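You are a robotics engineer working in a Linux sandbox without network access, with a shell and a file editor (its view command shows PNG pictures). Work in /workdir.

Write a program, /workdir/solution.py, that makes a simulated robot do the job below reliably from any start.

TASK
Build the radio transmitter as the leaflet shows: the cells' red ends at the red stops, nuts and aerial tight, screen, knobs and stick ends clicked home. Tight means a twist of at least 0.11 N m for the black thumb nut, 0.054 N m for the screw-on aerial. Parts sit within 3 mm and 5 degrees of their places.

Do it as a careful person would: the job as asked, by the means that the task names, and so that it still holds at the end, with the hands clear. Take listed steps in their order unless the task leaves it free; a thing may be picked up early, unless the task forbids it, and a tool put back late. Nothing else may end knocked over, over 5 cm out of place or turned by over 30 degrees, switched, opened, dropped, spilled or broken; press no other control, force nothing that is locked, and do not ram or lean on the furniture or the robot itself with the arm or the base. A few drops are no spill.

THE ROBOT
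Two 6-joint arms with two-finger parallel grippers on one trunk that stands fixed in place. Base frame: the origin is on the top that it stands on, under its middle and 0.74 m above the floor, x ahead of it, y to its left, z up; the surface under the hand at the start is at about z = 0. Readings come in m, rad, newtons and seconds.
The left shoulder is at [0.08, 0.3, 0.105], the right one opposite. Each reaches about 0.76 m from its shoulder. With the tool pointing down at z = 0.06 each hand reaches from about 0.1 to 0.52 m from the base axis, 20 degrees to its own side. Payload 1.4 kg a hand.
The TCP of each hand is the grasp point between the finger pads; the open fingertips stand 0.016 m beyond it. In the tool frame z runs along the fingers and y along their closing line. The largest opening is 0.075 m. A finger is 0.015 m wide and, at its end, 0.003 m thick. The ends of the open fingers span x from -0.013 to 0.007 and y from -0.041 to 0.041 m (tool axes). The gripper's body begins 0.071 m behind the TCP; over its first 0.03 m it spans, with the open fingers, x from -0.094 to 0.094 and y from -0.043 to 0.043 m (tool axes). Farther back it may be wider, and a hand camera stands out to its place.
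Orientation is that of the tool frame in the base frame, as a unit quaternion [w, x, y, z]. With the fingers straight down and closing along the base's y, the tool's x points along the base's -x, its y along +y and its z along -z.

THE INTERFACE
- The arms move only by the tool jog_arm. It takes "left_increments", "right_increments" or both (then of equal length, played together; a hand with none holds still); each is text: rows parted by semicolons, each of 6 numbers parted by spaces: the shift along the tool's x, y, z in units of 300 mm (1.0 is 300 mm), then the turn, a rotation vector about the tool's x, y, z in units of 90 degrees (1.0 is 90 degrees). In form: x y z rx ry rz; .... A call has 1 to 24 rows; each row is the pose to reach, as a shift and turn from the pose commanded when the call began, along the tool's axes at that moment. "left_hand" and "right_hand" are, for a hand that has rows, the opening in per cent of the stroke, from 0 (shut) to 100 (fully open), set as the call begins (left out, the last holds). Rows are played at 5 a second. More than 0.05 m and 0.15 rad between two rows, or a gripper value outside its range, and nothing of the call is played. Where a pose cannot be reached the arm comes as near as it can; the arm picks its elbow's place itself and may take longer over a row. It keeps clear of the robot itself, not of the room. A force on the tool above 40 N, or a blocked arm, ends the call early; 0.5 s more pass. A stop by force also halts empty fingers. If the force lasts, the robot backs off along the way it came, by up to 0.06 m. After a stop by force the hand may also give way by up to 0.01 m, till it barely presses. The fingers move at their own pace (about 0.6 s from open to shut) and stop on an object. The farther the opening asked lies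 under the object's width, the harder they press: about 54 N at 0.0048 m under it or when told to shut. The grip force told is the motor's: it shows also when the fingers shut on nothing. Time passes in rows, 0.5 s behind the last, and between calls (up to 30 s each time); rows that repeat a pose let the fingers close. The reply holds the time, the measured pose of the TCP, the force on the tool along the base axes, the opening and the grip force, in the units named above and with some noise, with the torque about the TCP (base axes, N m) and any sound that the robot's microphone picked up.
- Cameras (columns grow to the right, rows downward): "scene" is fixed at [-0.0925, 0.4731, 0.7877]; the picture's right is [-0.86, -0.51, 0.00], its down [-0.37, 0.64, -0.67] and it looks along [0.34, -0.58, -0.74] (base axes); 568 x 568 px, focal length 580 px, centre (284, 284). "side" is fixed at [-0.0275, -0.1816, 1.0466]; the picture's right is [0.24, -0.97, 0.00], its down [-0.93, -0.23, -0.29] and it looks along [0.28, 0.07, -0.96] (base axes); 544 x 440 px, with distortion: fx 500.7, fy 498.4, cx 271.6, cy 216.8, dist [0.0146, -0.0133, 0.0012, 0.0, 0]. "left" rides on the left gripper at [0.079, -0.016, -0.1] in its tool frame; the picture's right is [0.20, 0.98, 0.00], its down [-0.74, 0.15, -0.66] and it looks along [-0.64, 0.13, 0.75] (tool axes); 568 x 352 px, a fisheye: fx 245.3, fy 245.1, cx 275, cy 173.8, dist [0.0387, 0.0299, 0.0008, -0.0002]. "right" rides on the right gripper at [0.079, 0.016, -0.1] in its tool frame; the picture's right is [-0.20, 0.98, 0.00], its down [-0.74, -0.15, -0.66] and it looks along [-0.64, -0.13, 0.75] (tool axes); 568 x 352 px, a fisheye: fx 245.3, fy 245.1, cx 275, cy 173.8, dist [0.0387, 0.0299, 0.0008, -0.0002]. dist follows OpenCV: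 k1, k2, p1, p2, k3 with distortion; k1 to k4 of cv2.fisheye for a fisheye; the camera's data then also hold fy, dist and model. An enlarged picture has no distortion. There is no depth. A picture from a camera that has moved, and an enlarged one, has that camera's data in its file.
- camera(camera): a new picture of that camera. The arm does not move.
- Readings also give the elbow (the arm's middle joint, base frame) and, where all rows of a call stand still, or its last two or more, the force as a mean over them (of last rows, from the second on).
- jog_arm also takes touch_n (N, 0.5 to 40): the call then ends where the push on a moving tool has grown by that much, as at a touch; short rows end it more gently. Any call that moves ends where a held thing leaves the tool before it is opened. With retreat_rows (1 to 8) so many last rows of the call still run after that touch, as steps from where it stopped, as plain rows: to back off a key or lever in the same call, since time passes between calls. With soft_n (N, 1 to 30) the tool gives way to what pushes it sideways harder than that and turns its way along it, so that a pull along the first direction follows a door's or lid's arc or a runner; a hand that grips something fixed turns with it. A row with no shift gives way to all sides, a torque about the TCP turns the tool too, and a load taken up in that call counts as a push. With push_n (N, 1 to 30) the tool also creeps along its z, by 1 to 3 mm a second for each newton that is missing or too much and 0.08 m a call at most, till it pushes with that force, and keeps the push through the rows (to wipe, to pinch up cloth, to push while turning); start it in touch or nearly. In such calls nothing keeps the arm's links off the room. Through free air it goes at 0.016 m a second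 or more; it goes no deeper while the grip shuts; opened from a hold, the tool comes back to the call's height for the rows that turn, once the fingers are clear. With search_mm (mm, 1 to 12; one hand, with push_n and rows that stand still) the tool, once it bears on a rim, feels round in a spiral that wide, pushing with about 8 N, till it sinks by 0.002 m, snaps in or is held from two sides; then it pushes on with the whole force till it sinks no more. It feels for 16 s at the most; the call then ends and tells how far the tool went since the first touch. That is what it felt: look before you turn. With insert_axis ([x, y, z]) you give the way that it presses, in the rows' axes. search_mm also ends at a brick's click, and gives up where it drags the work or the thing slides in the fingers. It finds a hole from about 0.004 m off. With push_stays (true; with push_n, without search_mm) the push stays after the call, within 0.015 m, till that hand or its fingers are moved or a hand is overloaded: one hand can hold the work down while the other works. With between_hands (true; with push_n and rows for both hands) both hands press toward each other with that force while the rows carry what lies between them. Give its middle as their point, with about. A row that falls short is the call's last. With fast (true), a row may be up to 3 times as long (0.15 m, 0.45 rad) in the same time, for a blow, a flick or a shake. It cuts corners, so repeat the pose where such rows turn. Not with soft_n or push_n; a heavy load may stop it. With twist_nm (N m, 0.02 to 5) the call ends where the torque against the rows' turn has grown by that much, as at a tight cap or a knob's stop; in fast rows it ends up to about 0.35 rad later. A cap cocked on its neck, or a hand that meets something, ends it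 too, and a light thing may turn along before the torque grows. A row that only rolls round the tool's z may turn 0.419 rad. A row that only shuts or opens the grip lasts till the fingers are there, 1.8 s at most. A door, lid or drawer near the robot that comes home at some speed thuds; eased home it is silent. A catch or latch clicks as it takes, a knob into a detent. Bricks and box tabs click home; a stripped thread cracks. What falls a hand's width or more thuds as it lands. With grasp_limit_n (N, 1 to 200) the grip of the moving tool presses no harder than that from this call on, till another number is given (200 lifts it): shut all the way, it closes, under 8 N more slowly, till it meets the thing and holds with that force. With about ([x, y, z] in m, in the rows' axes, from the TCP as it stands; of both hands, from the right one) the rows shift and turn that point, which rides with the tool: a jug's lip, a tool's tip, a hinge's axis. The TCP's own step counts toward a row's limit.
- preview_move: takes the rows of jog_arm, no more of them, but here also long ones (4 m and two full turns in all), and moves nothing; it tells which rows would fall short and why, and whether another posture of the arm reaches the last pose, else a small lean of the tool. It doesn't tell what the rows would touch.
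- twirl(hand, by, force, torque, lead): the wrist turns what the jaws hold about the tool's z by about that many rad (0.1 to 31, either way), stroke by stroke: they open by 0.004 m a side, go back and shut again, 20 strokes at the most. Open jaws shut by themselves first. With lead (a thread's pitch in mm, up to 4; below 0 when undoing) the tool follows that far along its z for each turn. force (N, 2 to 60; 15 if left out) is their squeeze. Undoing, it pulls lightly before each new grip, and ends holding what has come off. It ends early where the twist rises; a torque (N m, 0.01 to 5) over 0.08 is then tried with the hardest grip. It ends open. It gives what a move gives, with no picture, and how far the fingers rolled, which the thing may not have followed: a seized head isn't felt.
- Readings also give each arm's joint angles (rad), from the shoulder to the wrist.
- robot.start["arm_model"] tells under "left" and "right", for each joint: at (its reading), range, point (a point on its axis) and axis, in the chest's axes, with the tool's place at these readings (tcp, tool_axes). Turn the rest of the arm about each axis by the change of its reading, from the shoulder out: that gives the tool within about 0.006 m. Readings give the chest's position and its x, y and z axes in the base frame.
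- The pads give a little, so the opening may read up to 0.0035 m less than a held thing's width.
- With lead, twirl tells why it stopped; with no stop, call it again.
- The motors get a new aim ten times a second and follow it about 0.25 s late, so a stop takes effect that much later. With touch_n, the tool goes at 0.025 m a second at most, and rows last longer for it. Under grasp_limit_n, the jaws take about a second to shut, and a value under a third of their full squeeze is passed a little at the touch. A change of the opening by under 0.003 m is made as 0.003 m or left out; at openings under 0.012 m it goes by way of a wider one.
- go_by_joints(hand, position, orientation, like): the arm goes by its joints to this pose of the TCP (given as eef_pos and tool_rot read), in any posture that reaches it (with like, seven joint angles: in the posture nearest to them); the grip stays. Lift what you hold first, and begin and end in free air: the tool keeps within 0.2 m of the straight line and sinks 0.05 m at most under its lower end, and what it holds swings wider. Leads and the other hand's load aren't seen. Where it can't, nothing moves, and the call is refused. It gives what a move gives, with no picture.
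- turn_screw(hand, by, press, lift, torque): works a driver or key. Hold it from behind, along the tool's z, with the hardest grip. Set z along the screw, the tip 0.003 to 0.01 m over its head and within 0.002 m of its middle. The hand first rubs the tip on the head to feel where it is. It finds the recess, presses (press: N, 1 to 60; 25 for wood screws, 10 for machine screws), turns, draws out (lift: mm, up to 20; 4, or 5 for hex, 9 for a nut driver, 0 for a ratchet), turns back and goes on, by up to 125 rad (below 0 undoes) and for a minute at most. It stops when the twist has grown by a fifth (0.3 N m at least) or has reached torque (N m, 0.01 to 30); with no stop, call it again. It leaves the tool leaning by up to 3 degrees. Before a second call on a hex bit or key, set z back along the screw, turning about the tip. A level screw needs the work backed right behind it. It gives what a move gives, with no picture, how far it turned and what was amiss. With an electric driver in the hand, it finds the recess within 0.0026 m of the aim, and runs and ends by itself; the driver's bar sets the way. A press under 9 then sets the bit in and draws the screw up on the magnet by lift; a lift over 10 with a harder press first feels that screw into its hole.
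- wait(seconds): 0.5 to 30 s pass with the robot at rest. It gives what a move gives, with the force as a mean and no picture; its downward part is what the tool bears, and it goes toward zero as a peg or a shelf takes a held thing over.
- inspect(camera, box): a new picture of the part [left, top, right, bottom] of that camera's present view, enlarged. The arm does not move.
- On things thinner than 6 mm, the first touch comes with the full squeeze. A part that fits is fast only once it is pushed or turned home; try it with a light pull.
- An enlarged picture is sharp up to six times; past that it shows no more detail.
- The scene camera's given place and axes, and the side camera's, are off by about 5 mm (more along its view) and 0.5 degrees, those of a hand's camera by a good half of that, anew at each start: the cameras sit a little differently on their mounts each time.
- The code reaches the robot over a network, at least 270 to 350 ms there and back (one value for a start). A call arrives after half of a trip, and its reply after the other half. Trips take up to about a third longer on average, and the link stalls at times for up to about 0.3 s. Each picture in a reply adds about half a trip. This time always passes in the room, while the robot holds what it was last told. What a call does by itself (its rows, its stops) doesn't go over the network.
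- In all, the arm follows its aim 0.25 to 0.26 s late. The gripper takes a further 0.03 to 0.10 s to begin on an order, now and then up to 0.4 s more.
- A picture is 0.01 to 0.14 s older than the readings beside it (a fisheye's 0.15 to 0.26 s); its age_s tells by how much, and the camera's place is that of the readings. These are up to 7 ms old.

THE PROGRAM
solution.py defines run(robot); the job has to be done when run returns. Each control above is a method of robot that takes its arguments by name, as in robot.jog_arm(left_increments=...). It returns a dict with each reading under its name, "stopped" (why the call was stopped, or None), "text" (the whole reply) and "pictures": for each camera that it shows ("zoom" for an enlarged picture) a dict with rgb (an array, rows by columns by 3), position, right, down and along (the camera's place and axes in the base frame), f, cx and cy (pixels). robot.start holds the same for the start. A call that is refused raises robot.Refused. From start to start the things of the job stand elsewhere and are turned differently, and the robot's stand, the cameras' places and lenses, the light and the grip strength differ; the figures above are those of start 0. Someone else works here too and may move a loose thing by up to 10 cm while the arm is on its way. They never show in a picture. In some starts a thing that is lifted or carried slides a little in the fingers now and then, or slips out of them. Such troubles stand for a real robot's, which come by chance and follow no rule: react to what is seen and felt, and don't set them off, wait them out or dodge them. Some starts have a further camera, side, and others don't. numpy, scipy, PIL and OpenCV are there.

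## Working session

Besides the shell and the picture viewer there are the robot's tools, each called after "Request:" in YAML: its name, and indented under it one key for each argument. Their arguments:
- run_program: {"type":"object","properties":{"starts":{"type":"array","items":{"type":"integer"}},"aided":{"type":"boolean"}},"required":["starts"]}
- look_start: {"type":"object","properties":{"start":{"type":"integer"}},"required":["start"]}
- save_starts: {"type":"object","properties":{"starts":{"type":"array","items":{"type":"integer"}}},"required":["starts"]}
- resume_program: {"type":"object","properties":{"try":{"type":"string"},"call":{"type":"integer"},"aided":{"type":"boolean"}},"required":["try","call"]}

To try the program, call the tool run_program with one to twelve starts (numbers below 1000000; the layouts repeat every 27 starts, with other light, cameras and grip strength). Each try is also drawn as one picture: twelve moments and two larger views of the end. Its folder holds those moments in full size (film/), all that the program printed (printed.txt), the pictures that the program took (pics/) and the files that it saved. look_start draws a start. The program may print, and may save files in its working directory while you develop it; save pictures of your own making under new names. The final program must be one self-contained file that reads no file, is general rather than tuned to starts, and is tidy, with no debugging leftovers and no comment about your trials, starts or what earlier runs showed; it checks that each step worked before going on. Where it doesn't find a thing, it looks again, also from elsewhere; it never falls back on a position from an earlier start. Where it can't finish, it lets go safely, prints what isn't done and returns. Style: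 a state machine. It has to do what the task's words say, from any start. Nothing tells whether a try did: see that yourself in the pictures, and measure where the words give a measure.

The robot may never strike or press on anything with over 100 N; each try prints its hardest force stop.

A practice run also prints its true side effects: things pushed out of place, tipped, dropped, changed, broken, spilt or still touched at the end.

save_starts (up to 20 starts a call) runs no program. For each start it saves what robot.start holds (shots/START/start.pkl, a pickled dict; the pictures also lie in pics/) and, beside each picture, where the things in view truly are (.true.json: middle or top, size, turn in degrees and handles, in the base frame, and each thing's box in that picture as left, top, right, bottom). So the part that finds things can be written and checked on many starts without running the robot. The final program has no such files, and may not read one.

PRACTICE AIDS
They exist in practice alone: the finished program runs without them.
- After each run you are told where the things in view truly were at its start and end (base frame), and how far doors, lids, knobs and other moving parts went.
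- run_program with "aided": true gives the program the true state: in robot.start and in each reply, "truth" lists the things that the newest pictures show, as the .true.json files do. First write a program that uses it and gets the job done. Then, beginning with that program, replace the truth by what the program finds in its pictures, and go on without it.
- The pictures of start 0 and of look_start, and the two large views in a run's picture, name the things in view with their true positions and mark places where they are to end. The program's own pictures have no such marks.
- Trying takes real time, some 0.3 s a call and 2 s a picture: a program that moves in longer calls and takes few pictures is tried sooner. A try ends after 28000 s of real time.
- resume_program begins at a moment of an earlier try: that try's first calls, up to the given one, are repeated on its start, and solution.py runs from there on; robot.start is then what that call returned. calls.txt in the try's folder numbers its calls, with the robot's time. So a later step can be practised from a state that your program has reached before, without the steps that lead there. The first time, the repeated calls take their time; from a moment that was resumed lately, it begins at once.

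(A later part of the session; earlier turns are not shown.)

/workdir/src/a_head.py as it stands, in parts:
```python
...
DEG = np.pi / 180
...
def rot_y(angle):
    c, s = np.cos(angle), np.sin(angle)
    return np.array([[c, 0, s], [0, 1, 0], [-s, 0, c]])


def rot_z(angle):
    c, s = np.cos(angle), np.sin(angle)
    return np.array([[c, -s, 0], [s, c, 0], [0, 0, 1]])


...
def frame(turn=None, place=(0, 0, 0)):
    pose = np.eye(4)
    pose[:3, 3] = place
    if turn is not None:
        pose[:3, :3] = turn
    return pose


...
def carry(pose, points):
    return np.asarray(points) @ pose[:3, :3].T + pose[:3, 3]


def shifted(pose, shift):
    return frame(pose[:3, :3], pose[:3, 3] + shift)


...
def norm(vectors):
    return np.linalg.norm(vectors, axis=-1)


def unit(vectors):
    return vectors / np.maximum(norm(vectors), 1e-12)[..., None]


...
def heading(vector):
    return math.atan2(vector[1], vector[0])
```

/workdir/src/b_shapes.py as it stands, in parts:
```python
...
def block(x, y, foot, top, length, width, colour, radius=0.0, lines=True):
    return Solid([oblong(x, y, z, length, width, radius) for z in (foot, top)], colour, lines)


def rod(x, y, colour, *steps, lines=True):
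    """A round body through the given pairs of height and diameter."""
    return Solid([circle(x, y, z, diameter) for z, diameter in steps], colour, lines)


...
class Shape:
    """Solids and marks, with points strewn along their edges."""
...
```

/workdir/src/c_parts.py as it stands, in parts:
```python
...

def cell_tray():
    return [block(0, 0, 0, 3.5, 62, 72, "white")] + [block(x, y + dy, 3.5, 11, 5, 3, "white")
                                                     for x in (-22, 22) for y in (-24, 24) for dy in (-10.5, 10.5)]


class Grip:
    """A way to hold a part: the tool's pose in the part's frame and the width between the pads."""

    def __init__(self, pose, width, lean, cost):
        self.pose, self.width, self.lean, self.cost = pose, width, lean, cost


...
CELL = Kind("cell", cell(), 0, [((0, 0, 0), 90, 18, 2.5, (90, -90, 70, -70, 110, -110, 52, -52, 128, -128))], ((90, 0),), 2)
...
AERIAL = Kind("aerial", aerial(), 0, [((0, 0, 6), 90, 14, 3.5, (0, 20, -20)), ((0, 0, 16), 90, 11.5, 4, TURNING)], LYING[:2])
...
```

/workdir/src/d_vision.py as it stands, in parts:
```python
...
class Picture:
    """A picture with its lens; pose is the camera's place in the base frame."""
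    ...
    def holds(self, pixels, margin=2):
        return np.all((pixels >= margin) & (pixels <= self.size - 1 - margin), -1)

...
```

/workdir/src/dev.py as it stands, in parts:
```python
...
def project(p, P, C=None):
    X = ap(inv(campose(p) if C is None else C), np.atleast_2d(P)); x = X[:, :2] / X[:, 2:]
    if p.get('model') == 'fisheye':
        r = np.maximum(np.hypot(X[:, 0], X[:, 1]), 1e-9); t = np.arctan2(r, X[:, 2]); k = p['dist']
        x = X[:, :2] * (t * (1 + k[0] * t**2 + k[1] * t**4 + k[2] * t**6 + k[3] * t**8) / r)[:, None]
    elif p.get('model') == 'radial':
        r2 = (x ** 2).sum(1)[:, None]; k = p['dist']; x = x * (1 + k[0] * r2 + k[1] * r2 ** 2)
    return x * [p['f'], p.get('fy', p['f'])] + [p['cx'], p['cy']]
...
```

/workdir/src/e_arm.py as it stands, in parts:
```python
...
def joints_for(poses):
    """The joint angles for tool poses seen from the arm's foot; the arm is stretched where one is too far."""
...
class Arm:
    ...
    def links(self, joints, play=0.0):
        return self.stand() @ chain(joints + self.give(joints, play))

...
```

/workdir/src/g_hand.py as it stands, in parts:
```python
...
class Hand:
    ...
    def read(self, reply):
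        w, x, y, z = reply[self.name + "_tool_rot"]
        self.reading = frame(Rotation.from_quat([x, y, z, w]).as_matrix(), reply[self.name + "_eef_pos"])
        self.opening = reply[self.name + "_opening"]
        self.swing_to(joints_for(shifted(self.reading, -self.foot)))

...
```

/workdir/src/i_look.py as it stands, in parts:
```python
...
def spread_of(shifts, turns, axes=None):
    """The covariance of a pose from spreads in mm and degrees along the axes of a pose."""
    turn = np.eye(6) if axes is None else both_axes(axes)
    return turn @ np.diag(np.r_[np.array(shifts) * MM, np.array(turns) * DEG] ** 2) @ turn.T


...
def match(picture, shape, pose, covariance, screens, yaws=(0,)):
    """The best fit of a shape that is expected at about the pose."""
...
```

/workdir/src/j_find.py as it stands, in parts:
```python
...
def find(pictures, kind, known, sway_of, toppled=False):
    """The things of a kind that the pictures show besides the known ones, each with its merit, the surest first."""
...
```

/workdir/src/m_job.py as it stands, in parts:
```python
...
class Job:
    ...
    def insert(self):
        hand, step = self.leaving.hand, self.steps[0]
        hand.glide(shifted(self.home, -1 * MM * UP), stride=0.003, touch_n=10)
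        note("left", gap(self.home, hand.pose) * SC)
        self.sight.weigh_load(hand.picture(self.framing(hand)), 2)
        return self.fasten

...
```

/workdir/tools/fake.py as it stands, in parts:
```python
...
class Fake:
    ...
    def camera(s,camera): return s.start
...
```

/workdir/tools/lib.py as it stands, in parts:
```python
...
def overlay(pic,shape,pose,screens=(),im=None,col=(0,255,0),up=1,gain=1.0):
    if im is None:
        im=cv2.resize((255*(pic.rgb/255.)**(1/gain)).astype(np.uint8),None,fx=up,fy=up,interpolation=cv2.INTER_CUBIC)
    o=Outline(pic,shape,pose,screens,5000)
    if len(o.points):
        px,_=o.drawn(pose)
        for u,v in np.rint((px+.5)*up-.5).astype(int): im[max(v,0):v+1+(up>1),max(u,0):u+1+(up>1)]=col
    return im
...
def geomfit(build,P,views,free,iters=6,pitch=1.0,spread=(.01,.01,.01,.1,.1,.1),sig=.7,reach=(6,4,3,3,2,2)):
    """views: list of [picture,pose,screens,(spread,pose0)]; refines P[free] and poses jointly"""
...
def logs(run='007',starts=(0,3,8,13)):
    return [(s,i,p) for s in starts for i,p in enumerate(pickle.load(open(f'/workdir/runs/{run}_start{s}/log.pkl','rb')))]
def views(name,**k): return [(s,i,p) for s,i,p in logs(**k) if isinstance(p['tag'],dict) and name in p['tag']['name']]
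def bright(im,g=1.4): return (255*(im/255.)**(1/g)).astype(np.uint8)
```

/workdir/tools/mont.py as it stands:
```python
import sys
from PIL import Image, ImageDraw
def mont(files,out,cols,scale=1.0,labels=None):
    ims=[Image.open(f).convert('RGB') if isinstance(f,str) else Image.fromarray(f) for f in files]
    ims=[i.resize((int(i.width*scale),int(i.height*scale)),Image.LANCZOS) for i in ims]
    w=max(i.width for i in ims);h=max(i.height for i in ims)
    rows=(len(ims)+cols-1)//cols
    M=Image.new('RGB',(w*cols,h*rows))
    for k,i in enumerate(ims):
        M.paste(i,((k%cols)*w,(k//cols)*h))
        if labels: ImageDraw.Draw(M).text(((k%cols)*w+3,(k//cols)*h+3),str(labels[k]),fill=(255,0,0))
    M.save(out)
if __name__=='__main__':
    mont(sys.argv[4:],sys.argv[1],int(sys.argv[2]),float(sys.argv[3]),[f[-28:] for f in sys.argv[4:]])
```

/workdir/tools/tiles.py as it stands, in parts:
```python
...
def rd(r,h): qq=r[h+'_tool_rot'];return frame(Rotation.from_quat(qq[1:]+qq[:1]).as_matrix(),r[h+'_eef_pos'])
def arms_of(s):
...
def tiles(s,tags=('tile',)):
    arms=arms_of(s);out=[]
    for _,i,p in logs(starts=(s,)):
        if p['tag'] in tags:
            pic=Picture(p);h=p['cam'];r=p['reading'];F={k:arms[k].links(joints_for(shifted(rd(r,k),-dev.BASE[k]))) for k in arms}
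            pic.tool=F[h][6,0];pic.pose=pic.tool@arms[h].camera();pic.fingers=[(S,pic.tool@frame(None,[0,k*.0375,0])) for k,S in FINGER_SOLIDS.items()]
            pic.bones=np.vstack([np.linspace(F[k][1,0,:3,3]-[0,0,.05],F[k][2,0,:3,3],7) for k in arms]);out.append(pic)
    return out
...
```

View /workdir/start0/pics/000_scene.png

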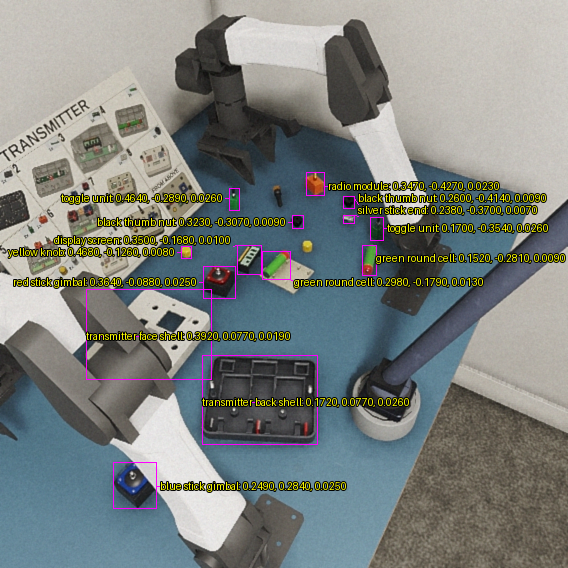

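```bash
cd /workdir; cat tools/lib.py tools/tiles.py tools/findtest.py tools/layouts.py; ls runs; nproc; free -g
```

```text
import pickle,sys,glob,time
sys.path.insert(0,'/workdir/tools')
for f in sorted(glob.glob('/workdir/src/[a-y]_*.py')): exec(compile(open(f).read(),f,'exec'))
from mont import mont
np.set_printoptions(precision=3,suppress=True,linewidth=170)
def overlay(pic,shape,pose,screens=(),im=None,col=(0,255,0),up=1,gain=1.0):
    if im is None:
        im=cv2.resize((255*(pic.rgb/255.)**(1/gain)).astype(np.uint8),None,fx=up,fy=up,interpolation=cv2.INTER_CUBIC)
    o=Outline(pic,shape,pose,screens,5000)
    if len(o.points):
        px,_=o.drawn(pose)
        for u,v in np.rint((px+.5)*up-.5).astype(int): im[max(v,0):v+1+(up>1),max(u,0):u+1+(up>1)]=col
    return im
def tpose(t): return frame(rot_z(t['yaw']*DEG),t['centre'][:2]+[t['foot_top_z'][0]])
def save(name,im): cv2.imwrite(name,np.ascontiguousarray(im[...,::-1]))
def geomfit(build,P,views,free,iters=6,pitch=1.0,spread=(.01,.01,.01,.1,.1,.1),sig=.7,reach=(6,4,3,3,2,2)):
    """views: list of [picture,pose,screens,(spread,pose0)]; refines P[free] and poses jointly"""
    P=dict(P);P0=dict(P)
    for it in range(iters):
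        S=Shape(build(P),pitch);dE=[]
        for k in free:
            Q=dict(P);Q[k]+=.01
            E=np.vstack([p.edges() for p in build(Q) if p.lines])[S.owner]
            dE.append((E[:,:3]+(E[:,3:6]-E[:,:3])*S.share[:,None]-S.points)/.01)
        dE=np.array(dE);n=len(free);H=np.eye(n)/2**2;g=-np.array([P[k]-P0[k] for k in free])/2**2;sc=[]
        R=reach[min(it,len(reach)-1)]
        for v in views:
            sp,p0=(v[3] if len(v)>3 else (spread,v[1]))
            f=Fit(v[0],S,v[1],np.array(sp)*(1 if len(v)<=3 else .3),v[2],(R,R,2));v[1]=f.pose;sc.append(f.score)
            if f.score<.3: continue
            o=Outline(v[0],S,f.pose,v[2],3000);px,nr=o.drawn(f.pose);J=o.rates(f.pose,nr);pl,st=o.steps(px,nr,R+1)
            pull=np.sqrt(np.minimum(st/.05,1))*np.exp(-.5*(pl/(R*.45))**2);w=pull.sum(1);a=(pull*pl).sum(1)/np.maximum(w,1e-9);w=np.minimum(w,1)/10
            G=np.einsum('nk,pnk->np',J[:,:3]@f.pose[:3,:3],dE[:,o.numbers])
            pr=np.diag(np.array(sp)**-2.);A=J.T@(J*w[:,None])+pr;B=J.T@(G*w[:,None]);bj=J.T@(w*a)-pr@gap(f.pose,p0)
            H+=G.T@(G*w[:,None])-B.T@np.linalg.solve(A,B);g+=G.T@(w*a)-B.T@np.linalg.solve(A,bj)
        d=np.linalg.solve(H,g)
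        for k,x in zip(free,d): P[k]+=x*1.3
    sd=np.sqrt(np.diag(np.linalg.inv(H)))
    print(' '.join(f'{k}={P[k]:.2f}({s:.2f})' for k,s in zip(free,sd)),'score',np.mean(sc).round(3),len(sc))
    return P
def logs(run='007',starts=(0,3,8,13)):
    return [(s,i,p) for s in starts for i,p in enumerate(pickle.load(open(f'/workdir/runs/{run}_start{s}/log.pkl','rb')))]
def views(name,**k): return [(s,i,p) for s,i,p in logs(**k) if isinstance(p['tag'],dict) and name in p['tag']['name']]
def bright(im,g=1.4): return (255*(im/255.)**(1/g)).astype(np.uint8)
from lib import *
sys.path.insert(0,'/workdir/src'); import dev, os
SC=np.array([1e3,1e3,1e3,57.3,57.3,57.3])
def rd(r,h): qq=r[h+'_tool_rot'];return frame(Rotation.from_quat(qq[1:]+qq[:1]).as_matrix(),r[h+'_eef_pos'])
def arms_of(s):
    f=f'/workdir/view/arms{s}.pkl'
    arms={h:Arm(dev.BASE[h],dev.MOUNT[h]) for h in dev.BASE}
    if not os.path.exists(f):
        O=pickle.load(open('/workdir/view/obs2.pkl','rb'));Arm.SPREAD[17:20]=.0025;cal=Calibration(list(arms.values()));ids={};prev={}
        for o in sorted([o for o in O if o['s']==s],key=lambda o:o['i']):
            h=o['cam'];q=joints_for(shifted(rd(o['reading'],h),-dev.BASE[h]));play=-PLAY*np.tanh((q[0]-prev.get(h,q[0]))/.02);prev[h]=q[0]
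            if o['score']<.66 or o['n'] not in('back','face','board','gimbal','toggle','module'): continue
            key=(o['n'],str(o['tag']['centre']))
            if key not in ids: ids[key]=cal.new_spot(o['truth'])
            big=o['n'] in('back','face','board');ray=unit(o['pose'][:3,3]-o['campose'][:3,3])
            cov=np.linalg.inv(o['W']+1e-3*np.eye(6))*.5+np.diag(np.array([.2,.2,.2,*[.06 if big else .5]*3])/SC)**2;cov[:3,:3]+=np.outer(ray,ray)*(.0002 if big else .001)**2
            B=both_axes(o['campose']);cal.add(arms[h],q,play,ids[key],inverse(o['campose'])@o['pose'],B.T@cov@B)
        cal.solve(25);pickle.dump({h:a.errors for h,a in arms.items()},open(f,'wb'))
    for h,e in pickle.load(open(f,'rb')).items(): arms[h].errors=e
    return arms
def tiles(s,tags=('tile',)):
    arms=arms_of(s);out=[]
    for _,i,p in logs(starts=(s,)):
        if p['tag'] in tags:
            pic=Picture(p);h=p['cam'];r=p['reading'];F={k:arms[k].links(joints_for(shifted(rd(r,k),-dev.BASE[k]))) for k in arms}
            pic.tool=F[h][6,0];pic.pose=pic.tool@arms[h].camera();pic.fingers=[(S,pic.tool@frame(None,[0,k*.0375,0])) for k,S in FINGER_SOLIDS.items()]
            pic.bones=np.vstack([np.linspace(F[k][1,0,:3,3]-[0,0,.05],F[k][2,0,:3,3],7) for k in arms]);out.append(pic)
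    return out
PAL=np.array([(255,0,255),(60,110,140),(255,0,0),(255,130,0),(255,255,0),(0,220,0),(0,0,255),(0,0,0),(128,128,128),(255,255,255)],np.uint8)
if __name__=='__main__':
    T=[p for s in (0,3,8,13) for p in tiles(s)][1::5][:12]
    t0=time.time();mont([PAL[tones_of(p)] for p in T],'/workdir/view/a.png',4,.72);print(time.time()-t0)
from tiles import *
from layouts import truth
for s in map(int,sys.argv[1:]):
    T=tiles(s);known=[];tr=truth(s);t0=time.time()
    for kind in TELLTALES:
        t1=time.time();F=find(T,kind,known,lambda p,x:spread_of([2,2,1.5],[.4,.4,.4]))
        def near(t):
            c=min(tr,key=lambda c:norm(np.array(c['centre'])-t.middle));d=norm(np.array(c['centre'])-t.middle)*1e3
            return f"{c['name'].split()[-1]}:{d:.0f}" if d<25 else str(t.middle[:2].round(2))
        print(s,kind.name,'%.1fs'%(time.time()-t1),[('%.2f'%w,near(t)) for w,t in F]);known+=[t for w,t in F[:kind.count]]
    ims=[]
    for p in T:
        im=bright(p.rgb);n=0
        for t in known:
            if p.holds(p.project(t.middle)): overlay(p,t.shape,t.pose,p.fingers,im,(255,0,255));n+=1
        if n: ims.append(im)
    mont(ims,f'/workdir/view/f{s}.png',4,.8)
import json,glob,numpy as np
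def truth(s):
    out=[]
    for f in sorted(glob.glob(f'/workdir/shots/{s}/pics/*.true.json')):
        t=json.load(open(f)); t=t['things'] if isinstance(t,dict) else t
        for x in t:
            if not any(y['name']==x['name'] and np.allclose(y['centre'],x['centre'],atol=.002) for y in out): out.append(x)
    return out
if __name__=='__main__':
  for s in range(27):
    T=truth(s);L=np.array([.06,.3]);R=np.array([.06,-.3]);o=''
    for t in sorted(T,key=lambda t:t['name']):
        c=np.array(t['centre'][:2]);dl,dr=np.linalg.norm(c-L),np.linalg.norm(c-R)
        n=t['name']
        if 'back' in n: h=f"shell({c[0]:.2f},{c[1]:.2f},{t['yaw']:.0f}) L{dl:.2f} R{dr:.2f}"
        elif min(dl,dr)>.45 or min(dl,dr)<.14: o+=f" {n.split()[-1]}:{'L' if dl<dr else 'R'}{min(dl,dr):.2f}"
    print(s,len(T),h,o)
003_start1
004_start1
004_start2
004_start3
005_start1
006_start1
006_start10
006_start6
006_start7
007_start0
007_start13
007_start3
007_start8
2
               total        used        free      shared  buff/cache   available
Mem:               3           0           3           0           0           3
Swap:              0           0           0
```

```bash
cd /workdir/tools; export OMP_NUM_THREADS=1 OPENBLAS_NUM_THREADS=1; cat > /tmp/v.py <<'E'
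import sys; sys.path.insert(0,'/workdir/tools')
from lib import *
V=views('cell')
print([(s,i,np.round(p['tag']['centre'],3).tolist()) for s,i,p in V][::3])
V=[v for v in V if v[2]['tag']['centre'][2]>0.011]
mont([bright(p['rgb']) for s,i,p in V][:12],'/workdir/view/a.png',4,.62);print([(s,i) for s,i,p in V][:12])
E
python /tmp/v.py
```

```text
[(0, 65, [0.298, -0.179, 0.013]), (3, 30, [0.164, -0.094, 0.012]), (3, 36, [0.307, -0.081, 0.009]), (8, 30, [0.233, -0.006, 0.013]), (8, 36, [0.281, -0.009, 0.013]), (8, 66, [0.233, -0.006, 0.013]), (8, 72, [0.281, -0.009, 0.013]), (13, 38, [0.239, -0.315, 0.013]), (13, 47, [0.332, -0.467, 0.009])]
[(0, 65), (0, 66), (0, 67), (3, 30), (3, 31), (3, 32), (8, 30), (8, 31), (8, 32), (8, 36), (8, 37), (8, 38)]
```

View /workdir/view/a.png

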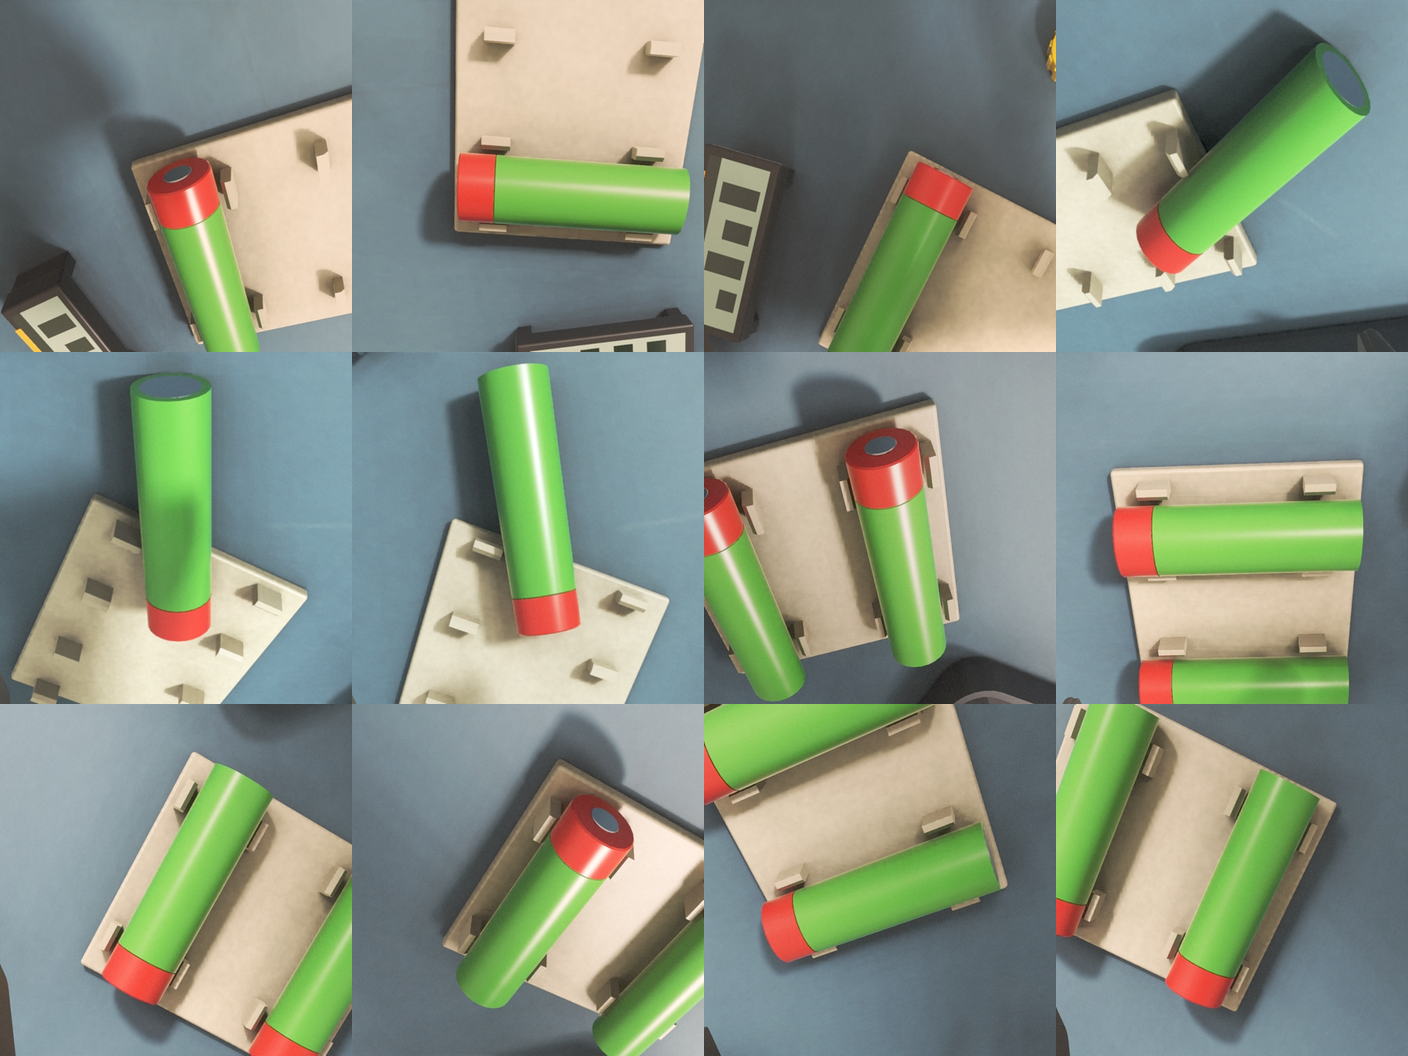

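```bash
cd /workdir/tools; export OMP_NUM_THREADS=1 OPENBLAS_NUM_THREADS=1; cat > /tmp/v.py <<'E'
import sys; sys.path.insert(0,'/workdir/tools')
from tiles import *
def build(P): return [block(0,0,0,P['h'],P['L'],P['W'],'white')]+[block(x*P['px'],y*P['py']+d*P['dy'],P['h'],P['ph'],P['pl'],P['pw'],'white') for x in(-1,1) for y in(-1,1) for d in(-1,1)]
P=dict(h=4,L=64,W=84,px=20,py=24,dy=11,ph=12,pl=8,pw=2.5)
arms=arms_of(8);VV=[]
for s,i,p in views('cell',starts=(8,)):
    pic=Picture(p);h=p['cam'];pic.pose=arms[h].links(joints_for(shifted(rd(p['reading'],h),-dev.BASE[h])))[6,0]@arms[h].camera()
    t=p['tag'];cells=[]
    for c in ([.233,-.006,.013],[.281,-.009,.013]):
        f=match(pic,CELL.shape,frame(rot_z(t['yaw']*DEG)@rot_y(np.pi/2),c),spread_of([6,6,2],[1,1,3]),());cells.append(f.pose)
    k=0 if t['centre'][0]<.25 else 1
    pose=frame(rot_z(heading(cells[k][:3,2])),(cells[k][:3,3]+np.array([.024,-.0015,0])*(1-2*k))*[1,1,0]);pose[2,3]=cells[k][2,3]-.013
    sc=[(CELL.shape.solids,c) for c in cells]
    f=match(pic,Shape(build(P)),pose,spread_of([2,2,1],[.5,.5,2]),sc);VV.append([pic,f.pose,sc,(np.array([.003,.003,.001,.01,.01,.05]),pose)])
for r in((14,12,10,8,6,6),(6,4,3,3,2,2)): P=geomfit(build,P,VV,list(P),reach=r)
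mont([overlay(v[0],Shape(build(P)),v[1],v[2],gain=1.3,col=(255,0,255)) for v in VV][:6],'/workdir/view/a.png',3,.7)
E
python /tmp/v.py
```

```text
h=0.14(0.07) L=65.46(0.11) W=84.49(0.14) px=20.50(0.05) py=24.46(0.04) dy=10.56(0.03) ph=8.75(0.11) pl=8.06(0.06) pw=2.32(0.04) score 0.513 12
h=-0.00(0.08) L=65.66(0.13) W=84.30(0.15) px=20.65(0.06) py=24.50(0.05) dy=10.51(0.03) ph=8.28(0.15) pl=8.26(0.09) pw=2.00(0.05) score 0.53 12
```

View /workdir/view/a.png

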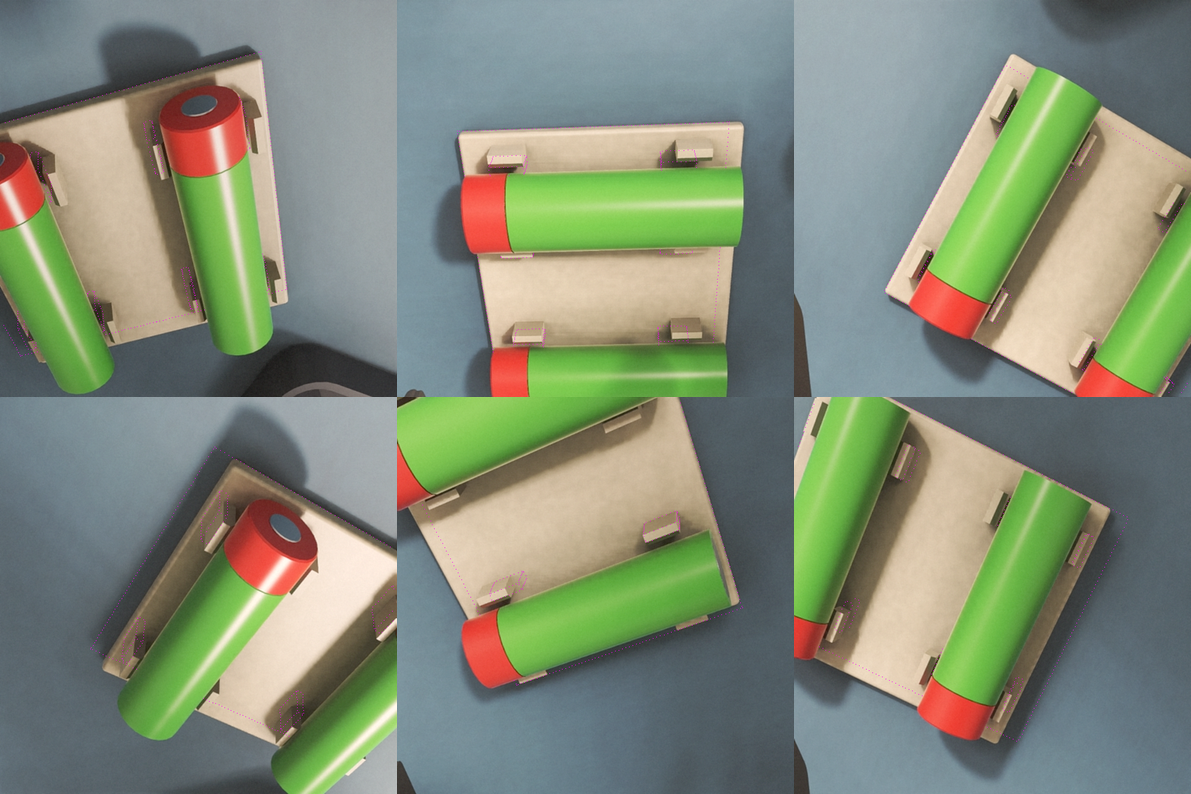

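```bash
cd /workdir; python - <<'E'
import re
s=open('src/c_parts.py').read()
a=s.index('def cell_tray');b=s.index('class Grip')
s=s[:a]+'''def cell_tray():
    return [block(0, 0, 0, 4, 63, 82, "white")] + [
        block(x, y + dy, 4, 12, 8, 2, "white") for x in (-20, 20) for y in (-24, 24) for dy in (-10.3, 10.3)]


'''+s[b:]
open('src/c_parts.py','w').write(s)
E
cd tools; export OMP_NUM_THREADS=1 OPENBLAS_NUM_THREADS=1; cat > /tmp/v.py <<'E'
import sys; sys.path.insert(0,'/workdir/tools')
from tiles import *
out=[];ims=[]
for s in (0,3,8,13):
    T=tiles(s);F=find(T,AERIAL,[],lambda p,x:spread_of([2,2,1.5],[.4,.4,.4]));w,t=F[0];print(s,[(round(w,2),t.middle) for w,t in F])
    arms=arms_of(s)
    for _,i,p in logs(starts=(s,)):
        if p.get('cam') not in arms or p.get('model')=='fisheye': continue
        pic=Picture(p);h=p['cam'];pic.pose=arms[h].links(joints_for(shifted(rd(p['reading'],h),-dev.BASE[h])))[6,0]@arms[h].camera()
        if pic.holds(pic.project(carry(t.pose,t.shape.box)),-10).all():
            f=match(pic,t.shape,t.pose,spread_of([3,3,1],[2,2,4]),());sc=pic.focal[0]/norm(t.middle-pic.pose[:3,3])/1e3
            out.append((s,i,sc,f.score,pic,f.pose))
out.sort(key=lambda o:-o[2]);print([(o[0],o[1],round(o[2],1),round(o[3],2)) for o in out])
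pickle.dump(out,open('/tmp/aer.pkl','wb'))
for s,i,sc,w,pic,pose in out[:12]:
    c=pic.project(carry(pose,AERIAL.shape.middle));r=sc*36
    M=np.array([[1,0,c[0]-r],[0,1,c[1]-r]])*[[2*r/340,1,1],[1,2*r/340,1]]
    ims.append(cv2.warpAffine(bright(pic.rgb,1.7),M,(340,340),flags=cv2.WARP_INVERSE_MAP|cv2.INTER_CUBIC))
mont(ims,'/workdir/view/a.png',4,1)
E
python /tmp/v.py
```

```text
0 [(0.77, array([ 0.3942, -0.3706,  0.0073])), (0.72, array([ 0.2644, -0.256 ,  0.024 ])), (0.65, array([ 0.3658, -0.1952,  0.0069])), (0.6, array([0.2565, 0.7234, 0.007 ])), (0.58, array([ 0.3493, -0.1962,  0.0072]))]
3 [(0.86, array([ 0.4464, -0.2498,  0.0066])), (0.6, array([ 0.58  , -0.037 ,  0.0072])), (0.6, array([0.3547, 0.001 , 0.0068])), (0.59, array([0.6496, 0.1536, 0.0084])), (0.57, array([ 0.5609, -0.1513,  0.0068]))]
8 [(0.82, array([ 0.4651, -0.0807,  0.0064])), (0.69, array([ 0.4309, -0.0142,  0.007 ])), (0.65, array([0.4371, 0.1172, 0.0068])), (0.6, array([0.5591, 0.0083, 0.0071])), (0.59, array([0.6331, 0.2908, 0.0066])), (0.56, array([ 0.5591, -0.0088,  0.0073])), (0.56, array([0.5483, 0.2186, 0.0073]))]
13 [(0.81, array([ 0.4333, -0.5945,  0.0071])), (0.74, array([ 0.3795, -0.2057,  0.0078])), (0.7, array([ 0.3767, -0.3718,  0.0068])), (0.69, array([ 0.3231, -0.3263,  0.007 ])), (0.68, array([0.2574, 0.5256, 0.0069])), (0.61, array([ 0.4797, -0.2293,  0.0075])), (0.61, array([0.2871, 0.692 , 0.007 ])), (0.6, array([ 0.6429, -0.1214,  0.0069])), (0.6, array([ 0.5658, -0.4087,  0.0071])), (0.56, array([ 0.4421, -0.2438,  0.0071]))]
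[(0, 42, np.float64(2.1), 0.41), (0, 51, np.float64(2.1), 0.55), (0, 48, np.float64(2.1), 0.54), (0, 45, np.float64(2.1), 0.56), (0, 6, np.float64(1.5), 0.6), (3, 6, np.float64(1.5), 0.85), (13, 14, np.float64(1.4), 0.58), (8, 10, np.float64(1.4), 0.61), (0, 49, np.float64(1.4), 0.47), (0, 50, np.float64(1.4), 0.61), (8, 18, np.float64(1.3), 0.69), (0, 46, np.float64(1.2), 0.54), (0, 47, np.float64(1.2), 0.63), (0, 44, np.float64(1.2), 0.62), (0, 43, np.float64(1.2), 0.41), (0, 7, np.float64(1.2), 0.63), (3, 7, np.float64(1.1), 0.87), (0, 41, np.float64(1.1), 0.47), (0, 40, np.float64(1.1), 0.48), (8, 52, np.float64(0.9), 0.16), (0, 85, np.float64(0.7), 0.07), (3, 50, np.float64(0.6), 0.69), (0, 82, np.float64(0.6), 0.04)]
```

View /workdir/view/a.png

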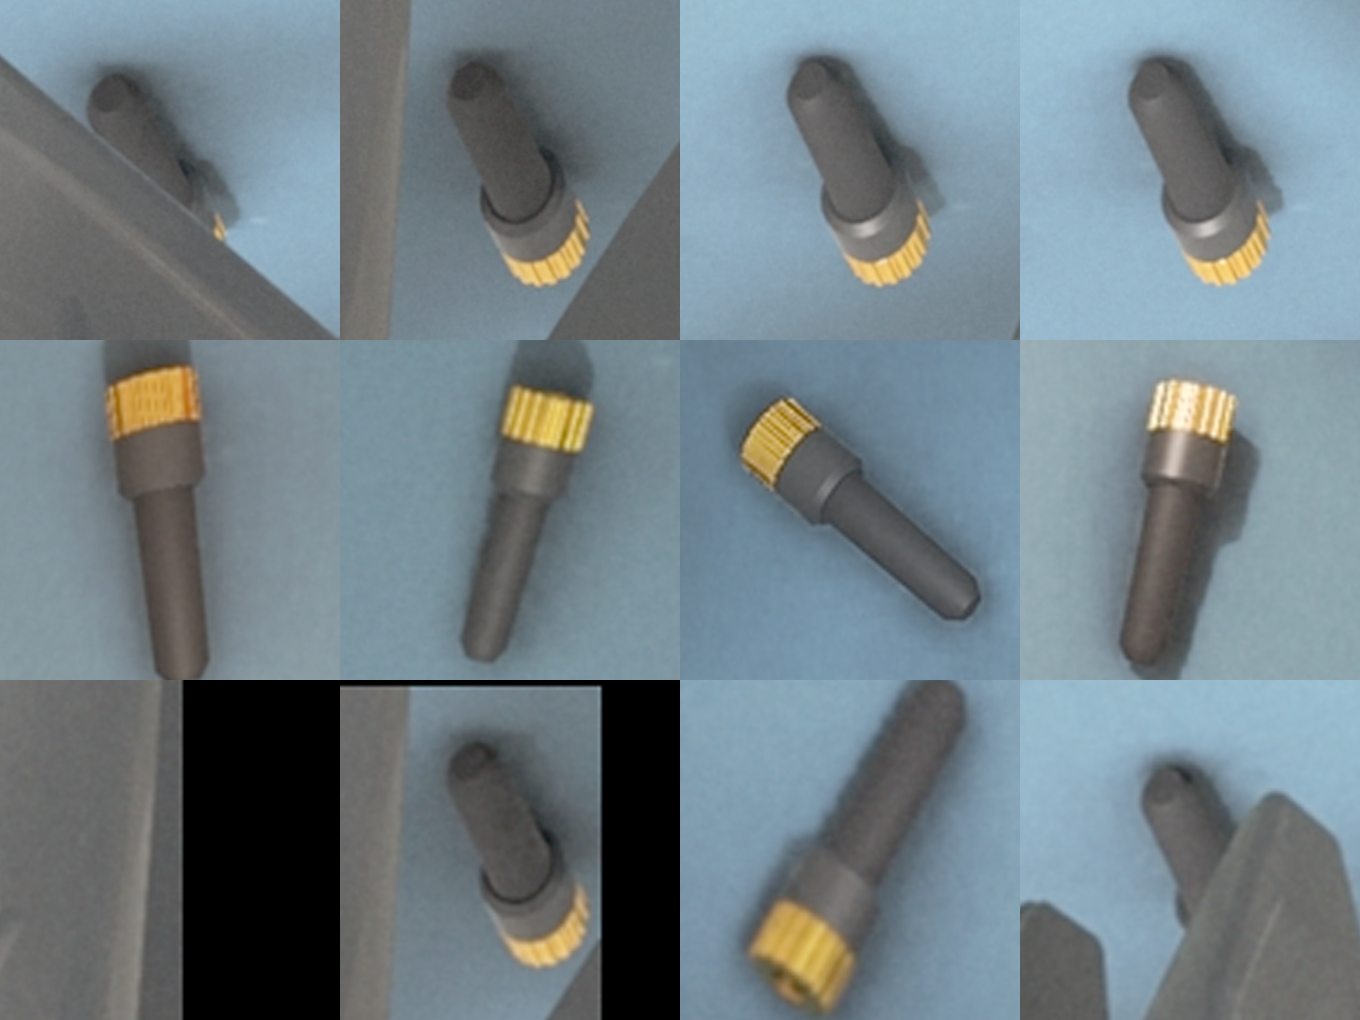

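```bash
cd /workdir/tools; export OMP_NUM_THREADS=1 OPENBLAS_NUM_THREADS=1; cat > /tmp/v.py <<'E'
import sys; sys.path.insert(0,'/workdir/tools')
from tiles import *
out=pickle.load(open('/tmp/aer.pkl','rb'))
def build(P): return [rod(0,0,'gold',(0,P['d0']),(P['h0'],P['d0'])),rod(0,0,'dark',(P['h0'],P['d1']),(P['h1'],P['d1']),(P['h1']+1.5,P['d1']-3)),rod(0,0,'dark',(P['h1']+1.5,P['d2']),(P['h2'],P['d2']),(P['h3'],P['d3']))]
P=dict(d0=18,h0=10,d1=17,h1=22,d2=11,h2=58,h3=61,d3=7)
VV=[]
for k in (1,2,3,4,5,6,7,9,10,16):
    s,i,sc,w,pic,pose=out[k];a=unit(pose[:3,2]*[1,1,0]);p0=frame(rot_z(heading(a))@rot_y(np.pi/2),pose[:3,3]*[1,1,0]+[0,0,.009])
    f=match(pic,Shape(build(P),.5),p0,spread_of([4,4,.7],[2,2,4]),(),(0,-.1,.1));print(s,i,round(f.score,2),end=';')
    VV.append([pic,f.pose,(),(np.array([.01,.01,.003,.15,.15,.2]),p0)])
for r in((8,6,6,5,4,4),(4,4,3,3,2,2)): P=geomfit(build,P,VV,list(P),reach=r,pitch=.5)
print([(round(v[1][2,3]*1e3,1),round(np.degrees(np.arcsin(v[1][2,2])),1)) for v in VV])
ims=[]
for pic,pose,_,_ in VV[:8]:
    c=pic.project(carry(pose,[0,0,.03]));r=pic.focal[0]/norm(pose[:3,3]-pic.pose[:3,3])*.04
    im=overlay(pic,Shape(build(P),1.2),pose,gain=1.6,col=(255,0,255),up=3);M=np.array([[6*r/340,0,3*(c[0]-r)],[0,6*r/340,3*(c[1]-r)]])
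    ims.append(cv2.warpAffine(im,M,(340,340),flags=cv2.WARP_INVERSE_MAP|cv2.INTER_LINEAR))
mont(ims,'/workdir/view/a.png',4,.9)
E
python /tmp/v.py
```

```text
0 51 0.59;0 48 0.54;0 45 0.52;0 6 0.55;3 6 0.68;13 14 0.61;8 10 0.52;0 50 0.65;8 18 0.53;3 7 0.72;d0=15.40(0.13) h0=9.37(0.15) d1=15.08(0.11) h1=18.98(0.17) d2=10.66(0.10) h2=52.32(0.60) h3=57.30(0.35) d3=6.72(0.23) score 0.761 10
d0=15.49(0.15) h0=9.25(0.15) d1=15.45(0.12) h1=18.56(0.17) d2=10.67(0.11) h2=50.51(0.58) h3=55.40(0.35) d3=6.42(0.25) score 0.798 10
[(np.float64(10.2), np.float64(-5.7)), (np.float64(9.3), np.float64(-5.8)), (np.float64(9.0), np.float64(-3.9)), (np.float64(8.5), np.float64(-3.6)), (np.float64(9.4), np.float64(-1.8)), (np.float64(8.5), np.float64(-1.1)), (np.float64(9.6), np.float64(-0.1)), (np.float64(9.2), np.float64(-6.0)), (np.float64(9.2), np.float64(-2.2)), (np.float64(9.3), np.float64(0.7))]
```

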